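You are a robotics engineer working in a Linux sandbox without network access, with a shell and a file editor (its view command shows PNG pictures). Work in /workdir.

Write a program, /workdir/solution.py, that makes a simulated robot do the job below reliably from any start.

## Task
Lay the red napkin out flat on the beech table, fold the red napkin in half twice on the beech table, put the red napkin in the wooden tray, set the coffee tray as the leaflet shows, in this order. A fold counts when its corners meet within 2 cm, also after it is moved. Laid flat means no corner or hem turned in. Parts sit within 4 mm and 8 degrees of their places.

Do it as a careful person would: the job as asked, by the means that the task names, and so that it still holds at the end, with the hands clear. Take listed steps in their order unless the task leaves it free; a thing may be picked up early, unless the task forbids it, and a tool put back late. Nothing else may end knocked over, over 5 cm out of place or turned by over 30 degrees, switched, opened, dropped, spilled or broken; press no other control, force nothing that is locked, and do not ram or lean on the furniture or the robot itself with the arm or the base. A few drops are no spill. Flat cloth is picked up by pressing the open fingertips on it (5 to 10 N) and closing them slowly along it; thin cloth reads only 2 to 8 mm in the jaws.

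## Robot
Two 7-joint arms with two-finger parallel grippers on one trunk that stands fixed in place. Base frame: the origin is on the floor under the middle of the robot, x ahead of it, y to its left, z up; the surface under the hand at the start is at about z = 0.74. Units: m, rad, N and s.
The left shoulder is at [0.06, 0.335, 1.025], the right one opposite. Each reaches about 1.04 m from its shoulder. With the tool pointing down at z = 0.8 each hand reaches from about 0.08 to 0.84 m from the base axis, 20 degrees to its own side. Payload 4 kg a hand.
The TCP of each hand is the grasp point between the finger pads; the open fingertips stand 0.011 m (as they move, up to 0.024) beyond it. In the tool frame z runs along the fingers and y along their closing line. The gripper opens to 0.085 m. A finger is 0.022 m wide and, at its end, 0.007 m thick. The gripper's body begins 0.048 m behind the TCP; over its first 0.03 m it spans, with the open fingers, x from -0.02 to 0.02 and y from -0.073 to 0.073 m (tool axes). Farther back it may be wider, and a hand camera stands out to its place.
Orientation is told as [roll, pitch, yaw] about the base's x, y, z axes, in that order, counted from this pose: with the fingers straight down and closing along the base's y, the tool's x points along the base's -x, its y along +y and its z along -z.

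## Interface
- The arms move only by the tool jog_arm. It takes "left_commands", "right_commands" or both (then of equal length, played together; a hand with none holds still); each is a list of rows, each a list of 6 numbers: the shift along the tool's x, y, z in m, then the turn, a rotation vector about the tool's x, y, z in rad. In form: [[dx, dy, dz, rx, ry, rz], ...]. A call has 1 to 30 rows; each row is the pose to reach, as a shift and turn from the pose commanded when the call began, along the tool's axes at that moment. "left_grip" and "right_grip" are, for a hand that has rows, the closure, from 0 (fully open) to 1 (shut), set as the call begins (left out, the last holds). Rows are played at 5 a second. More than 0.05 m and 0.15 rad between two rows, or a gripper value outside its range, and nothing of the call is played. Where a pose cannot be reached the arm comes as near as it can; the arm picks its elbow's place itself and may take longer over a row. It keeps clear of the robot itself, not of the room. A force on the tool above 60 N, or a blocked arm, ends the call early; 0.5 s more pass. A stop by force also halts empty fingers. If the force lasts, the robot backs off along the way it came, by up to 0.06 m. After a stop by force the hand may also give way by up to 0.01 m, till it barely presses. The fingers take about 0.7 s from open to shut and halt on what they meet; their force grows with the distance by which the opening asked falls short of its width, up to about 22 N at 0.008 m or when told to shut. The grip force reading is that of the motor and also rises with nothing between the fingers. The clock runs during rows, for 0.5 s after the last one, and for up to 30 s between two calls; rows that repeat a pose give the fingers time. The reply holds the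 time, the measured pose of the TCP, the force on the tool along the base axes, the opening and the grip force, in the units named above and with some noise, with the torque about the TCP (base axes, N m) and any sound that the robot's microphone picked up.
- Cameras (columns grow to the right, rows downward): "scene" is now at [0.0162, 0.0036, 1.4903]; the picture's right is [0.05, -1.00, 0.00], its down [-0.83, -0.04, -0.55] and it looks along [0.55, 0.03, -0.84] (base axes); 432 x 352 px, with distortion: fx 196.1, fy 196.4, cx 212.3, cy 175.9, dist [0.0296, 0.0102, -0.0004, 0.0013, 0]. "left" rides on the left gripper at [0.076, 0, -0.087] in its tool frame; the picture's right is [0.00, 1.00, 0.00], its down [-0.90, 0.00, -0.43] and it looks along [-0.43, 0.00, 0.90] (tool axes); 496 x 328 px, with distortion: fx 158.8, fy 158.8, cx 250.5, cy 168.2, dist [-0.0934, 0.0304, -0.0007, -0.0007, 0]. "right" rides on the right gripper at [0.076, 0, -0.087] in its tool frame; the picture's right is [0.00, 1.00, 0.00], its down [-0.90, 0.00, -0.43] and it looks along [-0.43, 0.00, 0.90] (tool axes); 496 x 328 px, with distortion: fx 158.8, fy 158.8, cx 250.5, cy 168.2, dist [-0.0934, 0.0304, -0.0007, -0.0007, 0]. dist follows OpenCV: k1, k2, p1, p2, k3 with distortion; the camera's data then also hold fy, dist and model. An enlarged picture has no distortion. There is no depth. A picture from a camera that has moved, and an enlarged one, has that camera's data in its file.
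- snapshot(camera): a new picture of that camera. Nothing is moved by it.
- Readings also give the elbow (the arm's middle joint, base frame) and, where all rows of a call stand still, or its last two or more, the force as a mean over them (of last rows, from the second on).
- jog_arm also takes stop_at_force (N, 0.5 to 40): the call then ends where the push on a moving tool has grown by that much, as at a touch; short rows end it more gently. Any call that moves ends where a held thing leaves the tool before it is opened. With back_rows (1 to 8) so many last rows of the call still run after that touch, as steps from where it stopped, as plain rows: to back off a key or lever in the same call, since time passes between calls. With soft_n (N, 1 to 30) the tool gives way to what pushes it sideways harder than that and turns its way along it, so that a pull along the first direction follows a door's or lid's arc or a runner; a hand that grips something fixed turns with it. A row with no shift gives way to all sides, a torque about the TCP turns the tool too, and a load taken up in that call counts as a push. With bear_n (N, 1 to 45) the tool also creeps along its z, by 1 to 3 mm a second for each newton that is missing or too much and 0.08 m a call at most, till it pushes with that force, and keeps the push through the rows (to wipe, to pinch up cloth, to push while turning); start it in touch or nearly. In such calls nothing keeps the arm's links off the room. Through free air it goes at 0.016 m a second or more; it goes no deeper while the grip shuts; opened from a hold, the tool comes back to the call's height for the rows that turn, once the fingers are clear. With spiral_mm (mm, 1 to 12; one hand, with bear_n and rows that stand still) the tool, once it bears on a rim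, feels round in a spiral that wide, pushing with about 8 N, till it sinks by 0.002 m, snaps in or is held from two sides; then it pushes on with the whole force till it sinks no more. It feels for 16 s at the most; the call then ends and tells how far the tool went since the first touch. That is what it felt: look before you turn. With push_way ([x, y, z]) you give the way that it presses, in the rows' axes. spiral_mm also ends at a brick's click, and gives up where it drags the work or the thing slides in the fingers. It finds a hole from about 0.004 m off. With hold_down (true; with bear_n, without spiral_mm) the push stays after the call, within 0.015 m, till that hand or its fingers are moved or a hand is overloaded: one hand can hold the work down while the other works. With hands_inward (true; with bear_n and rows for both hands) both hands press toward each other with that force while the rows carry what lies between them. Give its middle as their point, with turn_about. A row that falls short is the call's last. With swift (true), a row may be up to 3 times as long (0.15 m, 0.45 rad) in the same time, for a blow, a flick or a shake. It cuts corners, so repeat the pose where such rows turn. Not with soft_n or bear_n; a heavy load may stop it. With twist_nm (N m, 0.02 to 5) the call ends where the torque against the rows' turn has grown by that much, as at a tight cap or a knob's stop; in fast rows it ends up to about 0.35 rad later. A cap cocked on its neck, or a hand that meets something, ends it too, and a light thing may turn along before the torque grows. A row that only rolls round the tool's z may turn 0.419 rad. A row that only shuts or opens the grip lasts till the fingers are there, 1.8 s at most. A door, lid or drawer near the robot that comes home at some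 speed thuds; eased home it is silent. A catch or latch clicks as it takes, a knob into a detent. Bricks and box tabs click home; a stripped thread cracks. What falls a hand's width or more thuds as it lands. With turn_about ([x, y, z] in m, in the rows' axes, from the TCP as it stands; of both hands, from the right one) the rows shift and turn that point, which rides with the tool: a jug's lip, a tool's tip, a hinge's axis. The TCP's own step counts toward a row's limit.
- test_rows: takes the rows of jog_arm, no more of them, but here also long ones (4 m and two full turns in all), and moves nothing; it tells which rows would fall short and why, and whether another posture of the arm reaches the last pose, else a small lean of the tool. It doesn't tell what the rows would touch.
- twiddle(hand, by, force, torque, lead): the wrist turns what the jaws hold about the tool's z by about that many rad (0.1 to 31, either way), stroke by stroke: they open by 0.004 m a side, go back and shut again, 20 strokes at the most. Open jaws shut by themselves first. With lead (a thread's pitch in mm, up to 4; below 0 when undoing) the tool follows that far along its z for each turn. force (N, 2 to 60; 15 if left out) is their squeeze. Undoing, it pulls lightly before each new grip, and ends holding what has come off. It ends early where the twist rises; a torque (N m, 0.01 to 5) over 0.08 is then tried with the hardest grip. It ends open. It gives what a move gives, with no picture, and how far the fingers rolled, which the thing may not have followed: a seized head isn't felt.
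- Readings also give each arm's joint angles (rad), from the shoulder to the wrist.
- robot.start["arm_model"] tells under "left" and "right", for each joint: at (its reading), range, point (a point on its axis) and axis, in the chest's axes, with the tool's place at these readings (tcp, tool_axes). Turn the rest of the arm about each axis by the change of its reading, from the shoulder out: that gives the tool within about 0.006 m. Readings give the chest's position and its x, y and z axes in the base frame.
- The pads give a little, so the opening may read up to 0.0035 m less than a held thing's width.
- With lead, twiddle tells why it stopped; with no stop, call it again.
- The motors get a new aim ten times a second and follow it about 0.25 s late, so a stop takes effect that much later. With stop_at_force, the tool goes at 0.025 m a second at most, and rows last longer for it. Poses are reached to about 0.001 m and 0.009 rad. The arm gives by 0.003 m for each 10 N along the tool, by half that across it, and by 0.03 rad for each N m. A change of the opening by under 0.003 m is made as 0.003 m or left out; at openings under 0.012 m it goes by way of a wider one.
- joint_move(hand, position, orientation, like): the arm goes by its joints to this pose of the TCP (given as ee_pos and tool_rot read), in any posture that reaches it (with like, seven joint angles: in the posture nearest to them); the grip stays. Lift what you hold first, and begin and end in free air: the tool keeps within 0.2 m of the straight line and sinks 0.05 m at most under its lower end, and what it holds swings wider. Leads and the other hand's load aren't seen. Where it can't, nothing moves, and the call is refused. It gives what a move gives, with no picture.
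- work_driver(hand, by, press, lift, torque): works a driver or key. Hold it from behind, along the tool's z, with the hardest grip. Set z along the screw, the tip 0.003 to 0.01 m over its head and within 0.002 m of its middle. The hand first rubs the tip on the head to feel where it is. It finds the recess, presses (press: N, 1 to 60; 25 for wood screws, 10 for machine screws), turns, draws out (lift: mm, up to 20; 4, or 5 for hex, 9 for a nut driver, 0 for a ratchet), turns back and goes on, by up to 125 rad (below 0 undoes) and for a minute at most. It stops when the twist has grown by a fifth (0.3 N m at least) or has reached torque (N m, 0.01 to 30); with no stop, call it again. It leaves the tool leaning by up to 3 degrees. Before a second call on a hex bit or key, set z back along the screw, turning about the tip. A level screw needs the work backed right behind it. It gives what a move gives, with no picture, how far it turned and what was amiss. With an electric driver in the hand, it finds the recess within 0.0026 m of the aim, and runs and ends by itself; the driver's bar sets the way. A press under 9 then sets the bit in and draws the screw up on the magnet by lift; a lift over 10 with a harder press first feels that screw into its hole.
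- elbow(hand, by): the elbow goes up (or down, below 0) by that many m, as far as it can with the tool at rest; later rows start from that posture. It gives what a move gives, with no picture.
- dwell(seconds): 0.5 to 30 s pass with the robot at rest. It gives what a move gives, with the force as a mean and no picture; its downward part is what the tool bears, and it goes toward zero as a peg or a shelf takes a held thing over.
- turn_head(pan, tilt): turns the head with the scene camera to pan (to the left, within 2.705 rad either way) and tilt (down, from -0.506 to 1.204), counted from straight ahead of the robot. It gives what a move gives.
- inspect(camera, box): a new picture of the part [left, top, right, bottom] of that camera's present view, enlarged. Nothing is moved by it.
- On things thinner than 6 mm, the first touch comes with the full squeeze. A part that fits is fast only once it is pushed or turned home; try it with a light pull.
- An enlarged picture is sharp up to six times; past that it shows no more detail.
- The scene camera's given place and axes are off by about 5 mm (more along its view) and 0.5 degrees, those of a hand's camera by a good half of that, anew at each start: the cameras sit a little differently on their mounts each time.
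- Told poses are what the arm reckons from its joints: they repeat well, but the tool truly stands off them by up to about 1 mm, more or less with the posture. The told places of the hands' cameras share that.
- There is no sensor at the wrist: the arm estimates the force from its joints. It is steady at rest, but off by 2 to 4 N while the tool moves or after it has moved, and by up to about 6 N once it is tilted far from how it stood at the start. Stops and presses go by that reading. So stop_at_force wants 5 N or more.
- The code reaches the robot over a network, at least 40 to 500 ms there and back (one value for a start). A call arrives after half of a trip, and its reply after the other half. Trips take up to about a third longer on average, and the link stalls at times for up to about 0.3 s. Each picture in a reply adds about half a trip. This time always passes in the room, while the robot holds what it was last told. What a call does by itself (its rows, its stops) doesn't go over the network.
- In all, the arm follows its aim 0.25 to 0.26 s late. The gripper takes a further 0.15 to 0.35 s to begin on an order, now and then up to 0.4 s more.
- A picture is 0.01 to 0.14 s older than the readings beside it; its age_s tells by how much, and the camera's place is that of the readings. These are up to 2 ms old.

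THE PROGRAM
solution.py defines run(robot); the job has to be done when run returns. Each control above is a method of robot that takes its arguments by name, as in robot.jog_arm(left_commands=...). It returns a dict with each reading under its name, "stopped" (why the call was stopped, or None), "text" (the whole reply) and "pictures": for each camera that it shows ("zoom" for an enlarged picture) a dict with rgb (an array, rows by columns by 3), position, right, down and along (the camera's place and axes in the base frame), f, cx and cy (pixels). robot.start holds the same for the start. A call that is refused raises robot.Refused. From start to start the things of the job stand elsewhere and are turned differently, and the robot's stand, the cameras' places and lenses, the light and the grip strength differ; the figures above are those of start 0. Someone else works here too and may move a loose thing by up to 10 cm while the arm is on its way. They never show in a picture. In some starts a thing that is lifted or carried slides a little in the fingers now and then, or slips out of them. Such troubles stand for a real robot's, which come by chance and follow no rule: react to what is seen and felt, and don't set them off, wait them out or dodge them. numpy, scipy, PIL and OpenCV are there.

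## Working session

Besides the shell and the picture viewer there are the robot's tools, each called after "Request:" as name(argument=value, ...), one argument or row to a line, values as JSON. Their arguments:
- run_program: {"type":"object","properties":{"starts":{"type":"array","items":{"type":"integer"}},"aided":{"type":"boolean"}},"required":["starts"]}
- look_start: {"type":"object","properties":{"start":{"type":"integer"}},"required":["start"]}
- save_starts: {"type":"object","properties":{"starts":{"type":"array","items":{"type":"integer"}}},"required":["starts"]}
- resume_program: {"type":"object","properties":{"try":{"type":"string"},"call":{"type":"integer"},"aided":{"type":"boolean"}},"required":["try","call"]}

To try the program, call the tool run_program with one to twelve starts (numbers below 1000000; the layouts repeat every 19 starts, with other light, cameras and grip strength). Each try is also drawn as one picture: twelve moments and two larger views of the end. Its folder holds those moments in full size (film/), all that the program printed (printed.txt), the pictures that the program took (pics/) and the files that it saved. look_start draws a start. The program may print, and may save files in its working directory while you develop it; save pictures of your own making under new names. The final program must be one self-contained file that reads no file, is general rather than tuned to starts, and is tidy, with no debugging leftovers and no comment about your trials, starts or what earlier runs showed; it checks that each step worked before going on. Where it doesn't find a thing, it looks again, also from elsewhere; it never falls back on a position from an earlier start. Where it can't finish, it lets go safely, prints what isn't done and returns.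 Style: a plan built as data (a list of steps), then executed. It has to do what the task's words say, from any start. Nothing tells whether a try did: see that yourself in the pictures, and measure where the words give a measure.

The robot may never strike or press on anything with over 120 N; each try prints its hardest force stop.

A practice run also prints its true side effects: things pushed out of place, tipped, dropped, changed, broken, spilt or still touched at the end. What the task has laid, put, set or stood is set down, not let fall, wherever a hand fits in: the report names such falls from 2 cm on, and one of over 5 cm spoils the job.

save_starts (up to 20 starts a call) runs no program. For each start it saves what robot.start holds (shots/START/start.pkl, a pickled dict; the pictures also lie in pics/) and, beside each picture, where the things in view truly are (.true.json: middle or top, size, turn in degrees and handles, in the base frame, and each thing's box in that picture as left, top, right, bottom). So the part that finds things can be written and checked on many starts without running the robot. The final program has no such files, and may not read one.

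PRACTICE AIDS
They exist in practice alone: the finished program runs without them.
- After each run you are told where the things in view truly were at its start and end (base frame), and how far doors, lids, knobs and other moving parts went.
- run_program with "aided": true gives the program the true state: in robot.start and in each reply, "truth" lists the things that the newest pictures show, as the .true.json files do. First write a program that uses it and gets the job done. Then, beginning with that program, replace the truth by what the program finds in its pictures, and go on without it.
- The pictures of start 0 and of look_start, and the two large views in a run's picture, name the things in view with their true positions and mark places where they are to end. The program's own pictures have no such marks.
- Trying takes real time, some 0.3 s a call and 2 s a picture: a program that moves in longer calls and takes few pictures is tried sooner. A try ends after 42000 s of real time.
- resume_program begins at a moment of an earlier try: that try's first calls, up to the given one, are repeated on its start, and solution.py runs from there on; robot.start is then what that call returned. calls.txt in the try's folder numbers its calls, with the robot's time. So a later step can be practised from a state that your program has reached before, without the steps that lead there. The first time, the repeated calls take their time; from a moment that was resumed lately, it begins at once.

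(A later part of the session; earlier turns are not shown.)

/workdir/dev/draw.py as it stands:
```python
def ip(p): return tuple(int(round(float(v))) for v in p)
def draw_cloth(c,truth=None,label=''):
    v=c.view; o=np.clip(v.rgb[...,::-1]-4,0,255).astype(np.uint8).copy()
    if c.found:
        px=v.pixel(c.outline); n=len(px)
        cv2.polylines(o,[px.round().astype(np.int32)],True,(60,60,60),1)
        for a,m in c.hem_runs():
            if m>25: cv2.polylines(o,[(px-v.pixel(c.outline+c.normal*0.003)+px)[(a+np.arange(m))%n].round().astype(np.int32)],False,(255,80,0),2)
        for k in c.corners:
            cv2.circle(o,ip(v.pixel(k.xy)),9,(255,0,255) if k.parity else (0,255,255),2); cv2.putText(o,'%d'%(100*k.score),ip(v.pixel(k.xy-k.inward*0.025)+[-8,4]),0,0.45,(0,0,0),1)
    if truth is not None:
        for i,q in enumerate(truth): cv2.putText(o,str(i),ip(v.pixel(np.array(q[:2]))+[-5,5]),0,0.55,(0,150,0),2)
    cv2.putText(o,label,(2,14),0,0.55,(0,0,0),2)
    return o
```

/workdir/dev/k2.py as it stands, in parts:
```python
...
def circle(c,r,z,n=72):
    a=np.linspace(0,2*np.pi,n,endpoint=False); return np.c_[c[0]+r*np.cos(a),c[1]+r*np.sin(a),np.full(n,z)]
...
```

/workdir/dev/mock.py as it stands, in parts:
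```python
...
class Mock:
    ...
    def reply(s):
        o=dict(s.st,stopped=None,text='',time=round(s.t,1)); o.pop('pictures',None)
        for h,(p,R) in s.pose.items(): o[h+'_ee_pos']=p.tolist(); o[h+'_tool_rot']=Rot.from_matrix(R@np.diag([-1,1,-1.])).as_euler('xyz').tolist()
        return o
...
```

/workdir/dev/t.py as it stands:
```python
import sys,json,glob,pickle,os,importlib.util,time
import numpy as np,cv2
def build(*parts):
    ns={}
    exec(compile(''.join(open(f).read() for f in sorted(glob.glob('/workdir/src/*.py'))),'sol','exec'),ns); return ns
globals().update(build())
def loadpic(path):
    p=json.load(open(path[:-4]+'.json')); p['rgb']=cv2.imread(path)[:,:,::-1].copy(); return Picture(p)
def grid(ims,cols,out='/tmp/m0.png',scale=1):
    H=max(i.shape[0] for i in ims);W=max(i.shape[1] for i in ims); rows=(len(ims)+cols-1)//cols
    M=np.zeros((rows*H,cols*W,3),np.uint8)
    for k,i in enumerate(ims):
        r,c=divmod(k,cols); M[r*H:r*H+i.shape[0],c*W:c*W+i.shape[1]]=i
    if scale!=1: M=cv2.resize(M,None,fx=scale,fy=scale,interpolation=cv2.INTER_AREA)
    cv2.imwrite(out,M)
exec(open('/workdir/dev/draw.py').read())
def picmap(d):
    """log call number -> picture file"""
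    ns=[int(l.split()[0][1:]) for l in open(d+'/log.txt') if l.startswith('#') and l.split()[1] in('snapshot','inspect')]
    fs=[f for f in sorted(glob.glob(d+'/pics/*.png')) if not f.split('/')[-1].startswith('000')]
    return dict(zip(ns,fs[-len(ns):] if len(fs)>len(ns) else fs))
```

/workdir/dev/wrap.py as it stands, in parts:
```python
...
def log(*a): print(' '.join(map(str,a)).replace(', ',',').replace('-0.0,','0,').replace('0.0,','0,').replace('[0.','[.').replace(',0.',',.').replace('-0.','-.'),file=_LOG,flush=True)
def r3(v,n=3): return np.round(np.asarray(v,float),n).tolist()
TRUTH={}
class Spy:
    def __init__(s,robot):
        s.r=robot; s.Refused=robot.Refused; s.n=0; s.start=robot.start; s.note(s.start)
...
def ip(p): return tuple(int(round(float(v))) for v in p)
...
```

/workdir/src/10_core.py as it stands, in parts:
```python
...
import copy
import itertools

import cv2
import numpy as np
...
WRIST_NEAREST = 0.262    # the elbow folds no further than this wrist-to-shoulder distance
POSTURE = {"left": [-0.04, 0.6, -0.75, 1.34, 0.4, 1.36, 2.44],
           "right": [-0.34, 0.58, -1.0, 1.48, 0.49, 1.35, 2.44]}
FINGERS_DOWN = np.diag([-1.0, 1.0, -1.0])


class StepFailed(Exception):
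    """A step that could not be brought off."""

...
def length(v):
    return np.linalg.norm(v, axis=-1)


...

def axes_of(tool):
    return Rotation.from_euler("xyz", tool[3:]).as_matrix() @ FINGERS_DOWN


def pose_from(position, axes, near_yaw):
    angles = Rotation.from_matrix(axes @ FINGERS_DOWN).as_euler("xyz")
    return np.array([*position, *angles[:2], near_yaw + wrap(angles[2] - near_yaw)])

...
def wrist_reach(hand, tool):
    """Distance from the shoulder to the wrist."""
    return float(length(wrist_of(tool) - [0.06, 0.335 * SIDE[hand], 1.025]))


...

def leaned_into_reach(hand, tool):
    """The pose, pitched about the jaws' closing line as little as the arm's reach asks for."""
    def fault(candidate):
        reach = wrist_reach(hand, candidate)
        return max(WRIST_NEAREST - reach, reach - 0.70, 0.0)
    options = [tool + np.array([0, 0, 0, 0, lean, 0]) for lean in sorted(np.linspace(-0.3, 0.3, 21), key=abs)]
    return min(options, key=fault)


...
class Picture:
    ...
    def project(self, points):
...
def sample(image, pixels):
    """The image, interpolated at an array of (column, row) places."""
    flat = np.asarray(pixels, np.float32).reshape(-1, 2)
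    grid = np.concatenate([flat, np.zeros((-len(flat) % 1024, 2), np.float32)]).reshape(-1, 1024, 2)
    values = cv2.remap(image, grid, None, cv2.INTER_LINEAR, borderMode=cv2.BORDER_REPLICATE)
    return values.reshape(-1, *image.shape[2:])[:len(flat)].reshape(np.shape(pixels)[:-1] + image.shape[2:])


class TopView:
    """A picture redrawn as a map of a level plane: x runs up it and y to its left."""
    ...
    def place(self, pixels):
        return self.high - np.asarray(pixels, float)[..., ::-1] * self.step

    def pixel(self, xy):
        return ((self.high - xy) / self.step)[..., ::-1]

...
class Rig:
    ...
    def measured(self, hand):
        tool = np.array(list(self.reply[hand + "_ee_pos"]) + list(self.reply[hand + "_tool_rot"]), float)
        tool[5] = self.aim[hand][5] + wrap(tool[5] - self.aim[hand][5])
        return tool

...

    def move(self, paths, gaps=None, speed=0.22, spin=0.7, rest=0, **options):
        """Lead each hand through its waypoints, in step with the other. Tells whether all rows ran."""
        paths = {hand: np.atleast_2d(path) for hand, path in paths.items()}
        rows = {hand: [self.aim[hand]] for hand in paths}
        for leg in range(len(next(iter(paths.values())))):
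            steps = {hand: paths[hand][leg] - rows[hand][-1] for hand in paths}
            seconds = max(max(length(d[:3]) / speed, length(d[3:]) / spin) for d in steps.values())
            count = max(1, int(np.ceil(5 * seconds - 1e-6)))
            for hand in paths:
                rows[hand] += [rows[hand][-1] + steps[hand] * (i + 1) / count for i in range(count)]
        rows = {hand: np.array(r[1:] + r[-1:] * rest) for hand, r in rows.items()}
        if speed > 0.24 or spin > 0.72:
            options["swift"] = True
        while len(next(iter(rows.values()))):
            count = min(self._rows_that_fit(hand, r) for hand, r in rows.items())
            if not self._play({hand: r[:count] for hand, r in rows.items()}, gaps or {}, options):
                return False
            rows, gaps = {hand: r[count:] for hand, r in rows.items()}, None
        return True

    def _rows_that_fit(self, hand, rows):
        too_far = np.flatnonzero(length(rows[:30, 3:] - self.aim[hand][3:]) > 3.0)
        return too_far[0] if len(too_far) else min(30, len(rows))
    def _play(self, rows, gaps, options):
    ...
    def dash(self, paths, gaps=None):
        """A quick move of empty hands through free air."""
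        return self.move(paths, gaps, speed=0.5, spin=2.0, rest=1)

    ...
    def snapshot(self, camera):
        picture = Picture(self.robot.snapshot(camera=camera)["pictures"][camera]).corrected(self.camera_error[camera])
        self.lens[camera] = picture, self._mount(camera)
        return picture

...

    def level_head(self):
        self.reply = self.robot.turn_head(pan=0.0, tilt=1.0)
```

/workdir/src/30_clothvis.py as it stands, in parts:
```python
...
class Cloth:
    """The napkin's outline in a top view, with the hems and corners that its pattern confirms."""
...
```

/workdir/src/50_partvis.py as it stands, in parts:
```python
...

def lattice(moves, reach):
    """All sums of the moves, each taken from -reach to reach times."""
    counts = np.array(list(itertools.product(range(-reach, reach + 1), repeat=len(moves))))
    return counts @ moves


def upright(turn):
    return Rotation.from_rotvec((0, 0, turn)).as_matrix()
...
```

```bash
cd /workdir; cp -r src src_v1; python3 - <<'E'
import re
p='src/10_core.py'; s=open(p).read()
s=s.replace('''def axes_of(tool):
    return Rotation.from_euler("xyz", tool[3:]).as_matrix() @ FINGERS_DOWN
''','''def axes_of(tool):
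    """The tool's x, y and z axes, as a matrix's columns."""
    (cr, cp, cy), (sr, sp, sy) = np.cos(tool[3:]).tolist(), np.sin(tool[3:]).tolist()
    return np.array([[-cy * cp, cy * sp * sr - sy * cr, -cy * sp * cr - sy * sr],
                     [-sy * cp, sy * sp * sr + cy * cr, cy * sr - sy * sp * cr],
                     [sp, cp * sr, -cp * cr]])
''')
s=s.replace('''def leaned_into_reach(hand, tool):
    """The pose, pitched about the jaws' closing line as little as the arm's reach asks for."""
    def fault(candidate):
        reach = wrist_reach(hand, candidate)
        return max(WRIST_NEAREST - reach, reach - 0.70, 0.0)
    options = [tool + np.array([0, 0, 0, 0, lean, 0]) for lean in sorted(np.linspace(-0.3, 0.3, 21), key=abs)]
    return min(options, key=fault)
''','''def beyond_reach(hand, tool):
    reach = wrist_reach(hand, tool)
    return max(WRIST_NEAREST - reach, reach - WRIST_FARTHEST, 0.0)


def leaned_into_reach(hand, tool):
    """The pose, pitched about the jaws' closing line as little as the arm's reach asks for."""
    if not beyond_reach(hand, tool):
        return tool.copy()
    options = [tool + np.array([0, 0, 0, 0, lean, 0]) for lean in sorted(np.linspace(-0.3, 0.3, 21), key=abs)]
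    return min(options, key=lambda option: beyond_reach(hand, option))


def lattice(moves, reach):
    """All sums of the moves, each taken from -reach to reach times."""
    counts = np.indices([2 * reach + 1] * len(moves)).reshape(len(moves), -1).T - reach
    return counts @ moves
''')
s=s.replace('''POSTURE = {''','''WRIST_FARTHEST = 0.69
POSTURE = {''',1)
s=s.replace('''            if not self._play({hand: r[:count] for hand, r in rows.items()}, gaps or {}, options):
                return False
''','''            if not self._play({hand: r[:count] for hand, r in rows.items()}, gaps or {}, options):
                lost = re.search(r"row (\\d+).*left the tool", self.reply["stopped"] or "")
                if not (lost and go_on):
                    return False
                count = max(1, min(count, int(lost[1]) - 1))
                return self.move({hand: r[count - 1:] for hand, r in rows.items()}, None, speed, spin, 0, True, **options)
''')
s=s.replace('''rest=0, **options):
        """Lead each hand through its waypoints, in step with the other. Tells whether all rows ran."""''','''rest=0, go_on=False, **options):
        """Lead each hand through its waypoints, in step with the other. Tells whether all rows ran.

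        With go_on, the move is carried on if a held thing leaves a hand on the way.
        """''')
s=s.replace("speed=0.5, spin=2.0, rest=1)","speed=0.5, spin=2.0, rest=1, go_on=True)")
s=s.replace("import itertools\n","import itertools\nimport re\n")
s=s.replace('''    def level_head(self):''','''    def gauge_by_fingers(self, hand):
        """Learn how a hand's camera sits on its mount from where it shows the open fingers' edges."""
        picture, tool = self.snapshot(hand), self.measured(hand)
        red = np.log(cv2.GaussianBlur(picture.rgb[..., 0].astype(np.float32), (0, 0), 0.6) + 40)
        edges = [(np.linspace(first, last, 6) * (1, side, 1), 0.0008 * np.array(outward) * (1, side, 1))
                 for first, last, outward in FINGER_EDGES for side in (1, -1)]
        inner, outer = (tool[:3] + np.concatenate([points + sense * outward for points, outward in edges]) @ axes_of(tool).T
                        for sense in (-1, 1))
        error = np.zeros(3)
        for step, reach in ((0.001, 12), (0.00025, 4)):
            errors = error + lattice(np.eye(3) * step, reach)
            dark, light = (sample(red, picture.project(points - (errors @ picture.axes)[:, None]))
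                           for points in (inner, outer))
            scores = np.sqrt(np.maximum(light - dark, 0)).mean(axis=1)
            error = errors[np.argmax(scores)]
        if scores.max() > 0.5 and length(error[:2]) < 0.008:
            self.camera_error[hand][:3] += error

    def level_head(self):''')
s=s.replace('''FINGERS_DOWN = np.diag([-1.0, 1.0, -1.0])
''','''FINGERS_DOWN = np.diag([-1.0, 1.0, -1.0])
# An open finger's end and its inner edge as the hand's camera sees them: from, to, and the way off the finger.
FINGER_EDGES = [((0.011, 0.0437, 0.008), (0.011, 0.0477, 0.008), (0, 0, 1)),
                ((-0.011, 0.0427, -0.014), (-0.011, 0.0427, 0.004), (0, -1, 0))]
''')
open(p,'w').write(s)
p='src/50_partvis.py'; s=open(p).read()
s=s.replace('''def lattice(moves, reach):
    """All sums of the moves, each taken from -reach to reach times."""
    counts = np.array(list(itertools.product(range(-reach, reach + 1), repeat=len(moves))))
    return counts @ moves


''','')
open(p,'w').write(s)
E
sed -i 's/for half,tip in (.*$/for half,tip in ((0.0427,0.008),):/' dev/fg.py; python3 dev/fg.py | sed -n 2p
python3 - <<'E'
exec(open('/workdir/dev/t.py').read())
t=np.array([0,0,0,.3,-.4,2.2]); print(abs(axes_of(t)-Rotation.from_euler("xyz", t[3:]).as_matrix() @ FINGERS_DOWN).max())
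print(lattice(np.eye(2),1))
E
```

```text
0.0427 0.008 [ 0.05 -0.25  0.75  0.14  0.28  0.66] [[0.3, 0.3, 0.5, 0.4, 0.3, 0.0], [0.5, 0.6, 1.2, 0.7, 1.1, 0.1], [3.6, 3.3, 13.1, 2.5, 3.4, 0.2]]
1.1102230246251565e-16
[[-1. -1.]
 [-1.  0.]
 [-1.  1.]
 [ 0. -1.]
 [ 0.  0.]
 [ 0.  1.]
 [ 1. -1.]
 [ 1.  0.]
 [ 1.  1.]]
```

```bash
cd /workdir; python3 - <<'E'
p='src/10_core.py'; s=open(p).read()
a=s.index("                count = max(1, min(count, int(lost[1]) - 1))"); b=s.index("            rows, gaps = {hand: r[count:]")
s=s[:a]+'''                left_over = {hand: r[min(int(lost[1]), len(r) - 1):] for hand, r in rows.items()}
                return self.move(left_over, None, speed, spin, go_on=True, **options)
'''+s[b:]
open(p,'w').write(s)
E
cat > dev/rg.py <<'E'
exec(open('/workdir/dev/t.py').read())
import re
def feat(v): return np.dstack([1-np.exp(-v.red),1.5*v.yellow]).astype(np.float32)
def register(Pfar,Pnear,spot,h=0.04,r=0.03):
    a=TopView(Pfar,spot-h,spot+h); b=TopView(Pnear,spot-h-r,spot+h+r)
    R=cv2.matchTemplate(feat(b),feat(a),cv2.TM_CCOEFF_NORMED); _,sc,_,px=cv2.minMaxLoc(R)
    sh=b.place(px)-a.high
    R2=R.copy(); cv2.circle(R2,px,12,-1,-1)
    return sh,sc,R2.max(),a,b
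ims=[]
for d in sorted(glob.glob('runs/005_start*')):
    L=open(d+'/log.txt').read().split('\n'); pm=picmap(d); seen=set()
    for i,l in enumerate(L):
        if l.startswith('TAKE'):
            T=eval(l[5:]); far=loadpic(pm[int(L[i-1].split()[3])])
            for h,(kind,spot,_,yaw) in T.items():
                if (h,round(spot[0],2),round(spot[1],2)) in seen: continue
                seen.add((h,round(spot[0],2),round(spot[1],2)))
                m=[x for x in L[i:i+7] if x.endswith('snapshot '+h)]
                if not m: continue
                near=loadpic(pm[int(m[0].split()[0][1:])]); sh,sc,s2,a,b=register(far,near,np.array(spot))
                print(d[14:],h[0],kind[:4],np.round(1000*sh).astype(int),'%.2f %.2f'%(sc,s2),end=' | ')
                if sc<0.75 or sc-s2<0.1:
                    im=b.rgb[...,::-1].clip(0,255).astype(np.uint8).copy(); A=np.zeros_like(im); A[30:30+a.rgb.shape[0],30:30+a.rgb.shape[1]]=a.rgb[...,::-1].clip(0,255)
                    cv2.circle(im,ip(b.pixel(spot+sh)),4,(0,255,0),2); cv2.circle(A,ip(b.pixel(np.array(spot))),4,(0,255,0),2); cv2.putText(A,'%s %.2f %.2f'%(d[14:],sc,s2),(2,12),0,0.45,(0,255,0),1); ims.append(np.hstack([A,im]))
    print()
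grid(ims,6)
E
python3 dev/rg.py
```

```text
0 l fold [-10   4] 0.57 0.47 | 0 r fold [-8  4] 0.59 0.32 | 0 r fold [-9  2] 0.63 0.30 | 
1 l corn [1 1] 0.71 0.35 | 1 r fold [-30  -1] 0.60 0.42 | 
10 l fold [-30   3] 0.62 0.50 | 10 r fold [-9  3] 0.83 0.50 | 10 l corn [ 3 17] 0.58 0.52 | 10 r corn [-7  2] 0.94 0.67 | 10 l fold [ 18 -23] 0.78 0.75 | 10 r fold [-13  -3] 0.63 0.58 | 10 l fold [-11  -9] 0.82 0.62 | 10 r fold [-20   1] 0.79 0.50 | 
11 l fold [-9  9] 0.82 0.40 | 11 r fold [-24  -2] 0.56 0.41 | 11 l corn [0 7] 0.72 0.59 | 11 r fold [-3  7] 0.63 0.42 | 11 l corn [3 7] 0.65 0.61 | 11 r fold [-7  8] 0.82 0.71 | 11 l corn [0 5] 0.83 0.58 | 11 r hem [-1  7] 0.97 0.66 | 11 l corn [0 5] 0.82 0.66 | 11 r corn [1 6] 0.97 0.67 | 
13 l corn [-10   2] 0.78 0.40 | 13 r fold [-22  -6] 0.43 0.38 | 13 l fold [-30   3] 0.55 0.50 | 13 r corn [-9  8] 0.84 0.50 | 13 l corn [-9  3] 0.82 0.53 | 13 r fold [-30   6] 0.55 0.52 | 
16 l fold [27 10] 0.47 0.41 | 16 r fold [-13   2] 0.72 0.56 | 16 l corn [-4  3] 0.96 0.74 | 16 r fold [-7 -4] 0.69 0.57 | 16 l fold [-17   8] 0.72 0.58 | 16 r fold [-11   1] 0.54 0.42 | 16 l fold [-13   7] 0.64 0.56 | 16 r fold [-17   0] 0.72 0.55 | 16 l fold [-13   4] 0.79 0.60 | 16 r fold [-15   1] 0.62 0.55 | 
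17 l fold [-11   6] 0.69 0.43 | 17 r fold [  5 -10] 0.51 0.41 | 17 l fold [-23   7] 0.71 0.56 | 17 r corn [-4  2] 0.96 0.66 | 17 l corn [-1  6] 0.88 0.72 | 17 r fold [-13   4] 0.88 0.58 | 17 l hem [-4  5] 0.91 0.87 | 17 r corn [-6  4] 0.90 0.67 | 17 l corn [-1  3] 0.84 0.63 | 17 r corn [-5  4] 0.94 0.71 | 

3 l fold [17 16] 0.50 0.46 | 3 r fold [ 2 -5] 0.71 0.44 | 3 r fold [ 2 -4] 0.69 0.43 | 
5 l fold [-5  7] 0.47 0.43 | 5 r fold [-14   6] 0.63 0.42 | 5 l fold [-27  12] 0.76 0.49 | 5 r corn [-5  8] 0.94 0.72 | 5 l corn [-3  6] 0.79 0.62 | 5 r corn [-2  5] 0.96 0.73 | 
8 l fold [-14   2] 0.72 0.44 | 8 r fold [-4 20] 0.41 0.38 | 8 l fold [-7 25] 0.47 0.34 | 8 r fold [-14   4] 0.73 0.45 | 
9 l fold [-7 13] 0.49 0.39 | 9 r corn [-3  4] 0.54 0.46 | 9 l fold [-11   9] 0.45 0.41 | 9 r corn [-7  4] 0.75 0.50 | 9 l corn [-7  7] 0.96 0.74 | 9 r corn [-9  5] 0.91 0.74 | 9 l fold [3 5] 0.50 0.37 | 9 r fold [-23   0] 0.65 0.43 | 9 l fold [-15  12] 0.59 0.57 | 9 r fold [-16   5] 0.77 0.52 | 
```

```bash
cd /workdir; cat > dev/rg.py <<'E'
exec(open('/workdir/dev/t.py').read())
import re
def feat(c): return np.dstack([cv2.GaussianBlur(c.mask.astype(np.float32),(0,0),2),1.2*c.mask*(c.redness-0.2)]).astype(np.float32)
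def register(far,Pnear,spot,h=0.04,r=0.04):
    v=TopView(Pnear,spot-0.11,spot+0.11); near=Cloth(v,v.xy[...,0]>FRONT)
    if not near.found: return np.zeros(2),0,0,v
    offs=-np.moveaxis(np.mgrid[-40:41,-40:41],0,-1)*0.001
    t=sample(feat(far),far.view.pixel(spot+offs))
    R=cv2.matchTemplate(feat(near),t,cv2.TM_CCOEFF_NORMED)
    shifts=v.xy[40:-40,40:-40]-spot
    Q=R-4*length(shifts)-(length(shifts)>0.045); i=np.unravel_index(Q.argmax(),Q.shape)
    R2=np.where(length(shifts-shifts[i])>0.012,Q,-1)
    return shifts[i],R[i],Q[i]-R2.max(),v
ims=[]
for d in sorted(glob.glob('runs/005_start*')):
    L=open(d+'/log.txt').read().split('\n'); pm=picmap(d); seen=set()
    for i,l in enumerate(L):
        if l.startswith('ROOM'): FRONT=float(l.split()[1])
        if l.startswith('TAKE'):
            T=eval(l[5:]); far=loadpic(pm[int(L[i-1].split()[3])]); v=TopView(far,(0.15,-0.3),(0.68,0.3)); far=Cloth(v,(v.xy[...,0]>FRONT)&(v.xy[...,0]<0.64))
            for h,(kind,spot,_,yaw) in T.items():
                if (h,round(spot[0],2),round(spot[1],2)) in seen: continue
                seen.add((h,round(spot[0],2),round(spot[1],2))); spot=np.array(spot)
                m=[x for x in L[i:i+7] if x.endswith('snapshot '+h)]
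                if not m: continue
                near=loadpic(pm[int(m[0].split()[0][1:])]); t0=time.time(); sh,sc,s2,b=register(far,near,spot); dt=time.time()-t0
                print(d[14:],h[0],kind[:4],np.round(1000*sh).astype(int),'%.2f %.2f'%(sc,s2),end=' | ')
                if sc<0.8:
                    im=b.rgb[...,::-1].clip(0,255).astype(np.uint8).copy(); A=sample(far.view.rgb,far.view.pixel(b.xy))[...,::-1].clip(0,255).astype(np.uint8).copy()
                    cv2.circle(im,ip(b.pixel(spot+sh)),4,(0,255,0),2); cv2.circle(A,ip(b.pixel(spot)),4,(0,255,0),2); A=A[30:-30,30:-30].copy(); cv2.putText(A,'%s %.2f %.2f'%(d[14:],sc,s2),(2,12),0,0.45,(0,255,0),1); ims.append(np.hstack([A,im[30:-30,30:-30]]))
    print()
print(dt); grid(ims,5)
E
python3 dev/rg.py
```

```text
0 l fold [-13   6] 0.65 0.00 | 0 r fold [-3  3] 0.86 0.18 | 0 r fold [-3  2] 0.86 0.18 | 
1 l corn [3 0] 0.91 0.25 | 1 r fold [-30  -1] 0.84 0.08 | 
10 l fold [-24   4] 0.85 0.08 | 10 r fold [-6  2] 0.94 0.19 | 10 l corn [-8  2] 0.87 0.15 | 10 r corn [-5  2] 0.98 0.25 | 10 l fold [-4 -1] 0.97 0.25 | 10 r fold [-14  -2] 0.91 0.10 | 10 l fold [0 0] 0.00 0.00 | 10 r fold [-16   5] 0.92 0.15 | 
11 l fold [-6  7] 0.94 0.17 | 11 r fold [-21  -1] 0.77 0.06 | 11 l corn [  2 -20] 0.43 0.05 | 11 r fold [-7  5] 0.80 0.17 | 11 l corn [3 5] 0.91 0.14 | 11 r fold [-10  10] 0.93 0.15 | 11 l corn [1 6] 0.75 0.17 | 11 r hem [-1  7] 0.99 0.19 | 11 l corn [1 6] 0.82 0.19 | 11 r corn [ -1 -23] 0.68 0.06 | 
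13 l corn [-6  1] 0.93 0.16 | 13 r fold [-10   7] 0.53 0.08 | 13 l fold [-40  15] 0.80 0.15 | 13 r corn [-6  7] 0.96 0.19 | 13 l corn [-7  3] 0.96 0.19 | 13 r fold [0 0] 0.00 0.00 | 
16 l fold [-21   7] 0.79 0.13 | 16 r fold [-11   1] 0.93 0.20 | 16 l corn [-3  3] 0.99 0.28 | 16 r fold [-12  -2] 0.90 0.12 | 16 l fold [-11   9] 0.88 0.11 | 16 r fold [-9 -2] 0.78 0.10 | 16 l fold [-11   9] 0.87 0.10 | 16 r fold [-18  -1] 0.87 0.12 | 16 l fold [-11   3] 0.93 0.17 | 16 r fold [-12   1] 0.82 0.05 | 
17 l fold [-6  4] 0.90 0.14 | 17 r fold [-4  1] 0.53 0.07 | 17 l fold [-13   2] 0.85 0.06 | 17 r corn [-2  2] 0.99 0.28 | 17 l corn [0 5] 0.96 0.22 | 17 r fold [ 0 -2] 0.84 0.03 | 17 l hem [-3  5] 0.81 0.23 | 17 r corn [-5  4] 0.97 0.24 | 17 l corn [-1  2] 0.98 0.28 | 17 r corn [-4  4] 0.99 0.25 | 

3 l fold [-25  -8] 0.84 0.06 | 3 r fold [ 5 -6] 0.82 0.23 | 3 r fold [ 5 -6] 0.82 0.21 | 
5 l fold [-3  5] 0.92 0.22 | 5 r fold [-19   6] 0.75 0.06 | 5 l fold [-26  11] 0.95 0.14 | 5 r corn [-5  7] 0.88 0.22 | 5 l corn [-2  5] 0.99 0.26 | 5 r corn [-1  5] 0.99 0.27 | 
8 l fold [-8  2] 0.92 0.14 | 8 r fold [-43  11] 0.71 0.03 | 8 l fold [-42  13] 0.72 0.04 | 8 r fold [-7  4] 0.92 0.15 | 
9 l fold [-34  15] 0.83 0.06 | 9 r corn [-5  3] 0.91 0.18 | 9 l fold [-11   7] 0.85 0.13 | 9 r corn [-4  3] 0.91 0.16 | 9 l corn [-6  7] 0.99 0.21 | 9 r corn [-8  5] 0.97 0.19 | 9 l fold [-3  6] 0.99 0.15 | 9 r fold [-17   0] 0.90 0.13 | 9 l fold [-15   0] 0.82 0.05 | 9 r fold [-10   6] 0.92 0.15 | 
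0.026386737823486328
```

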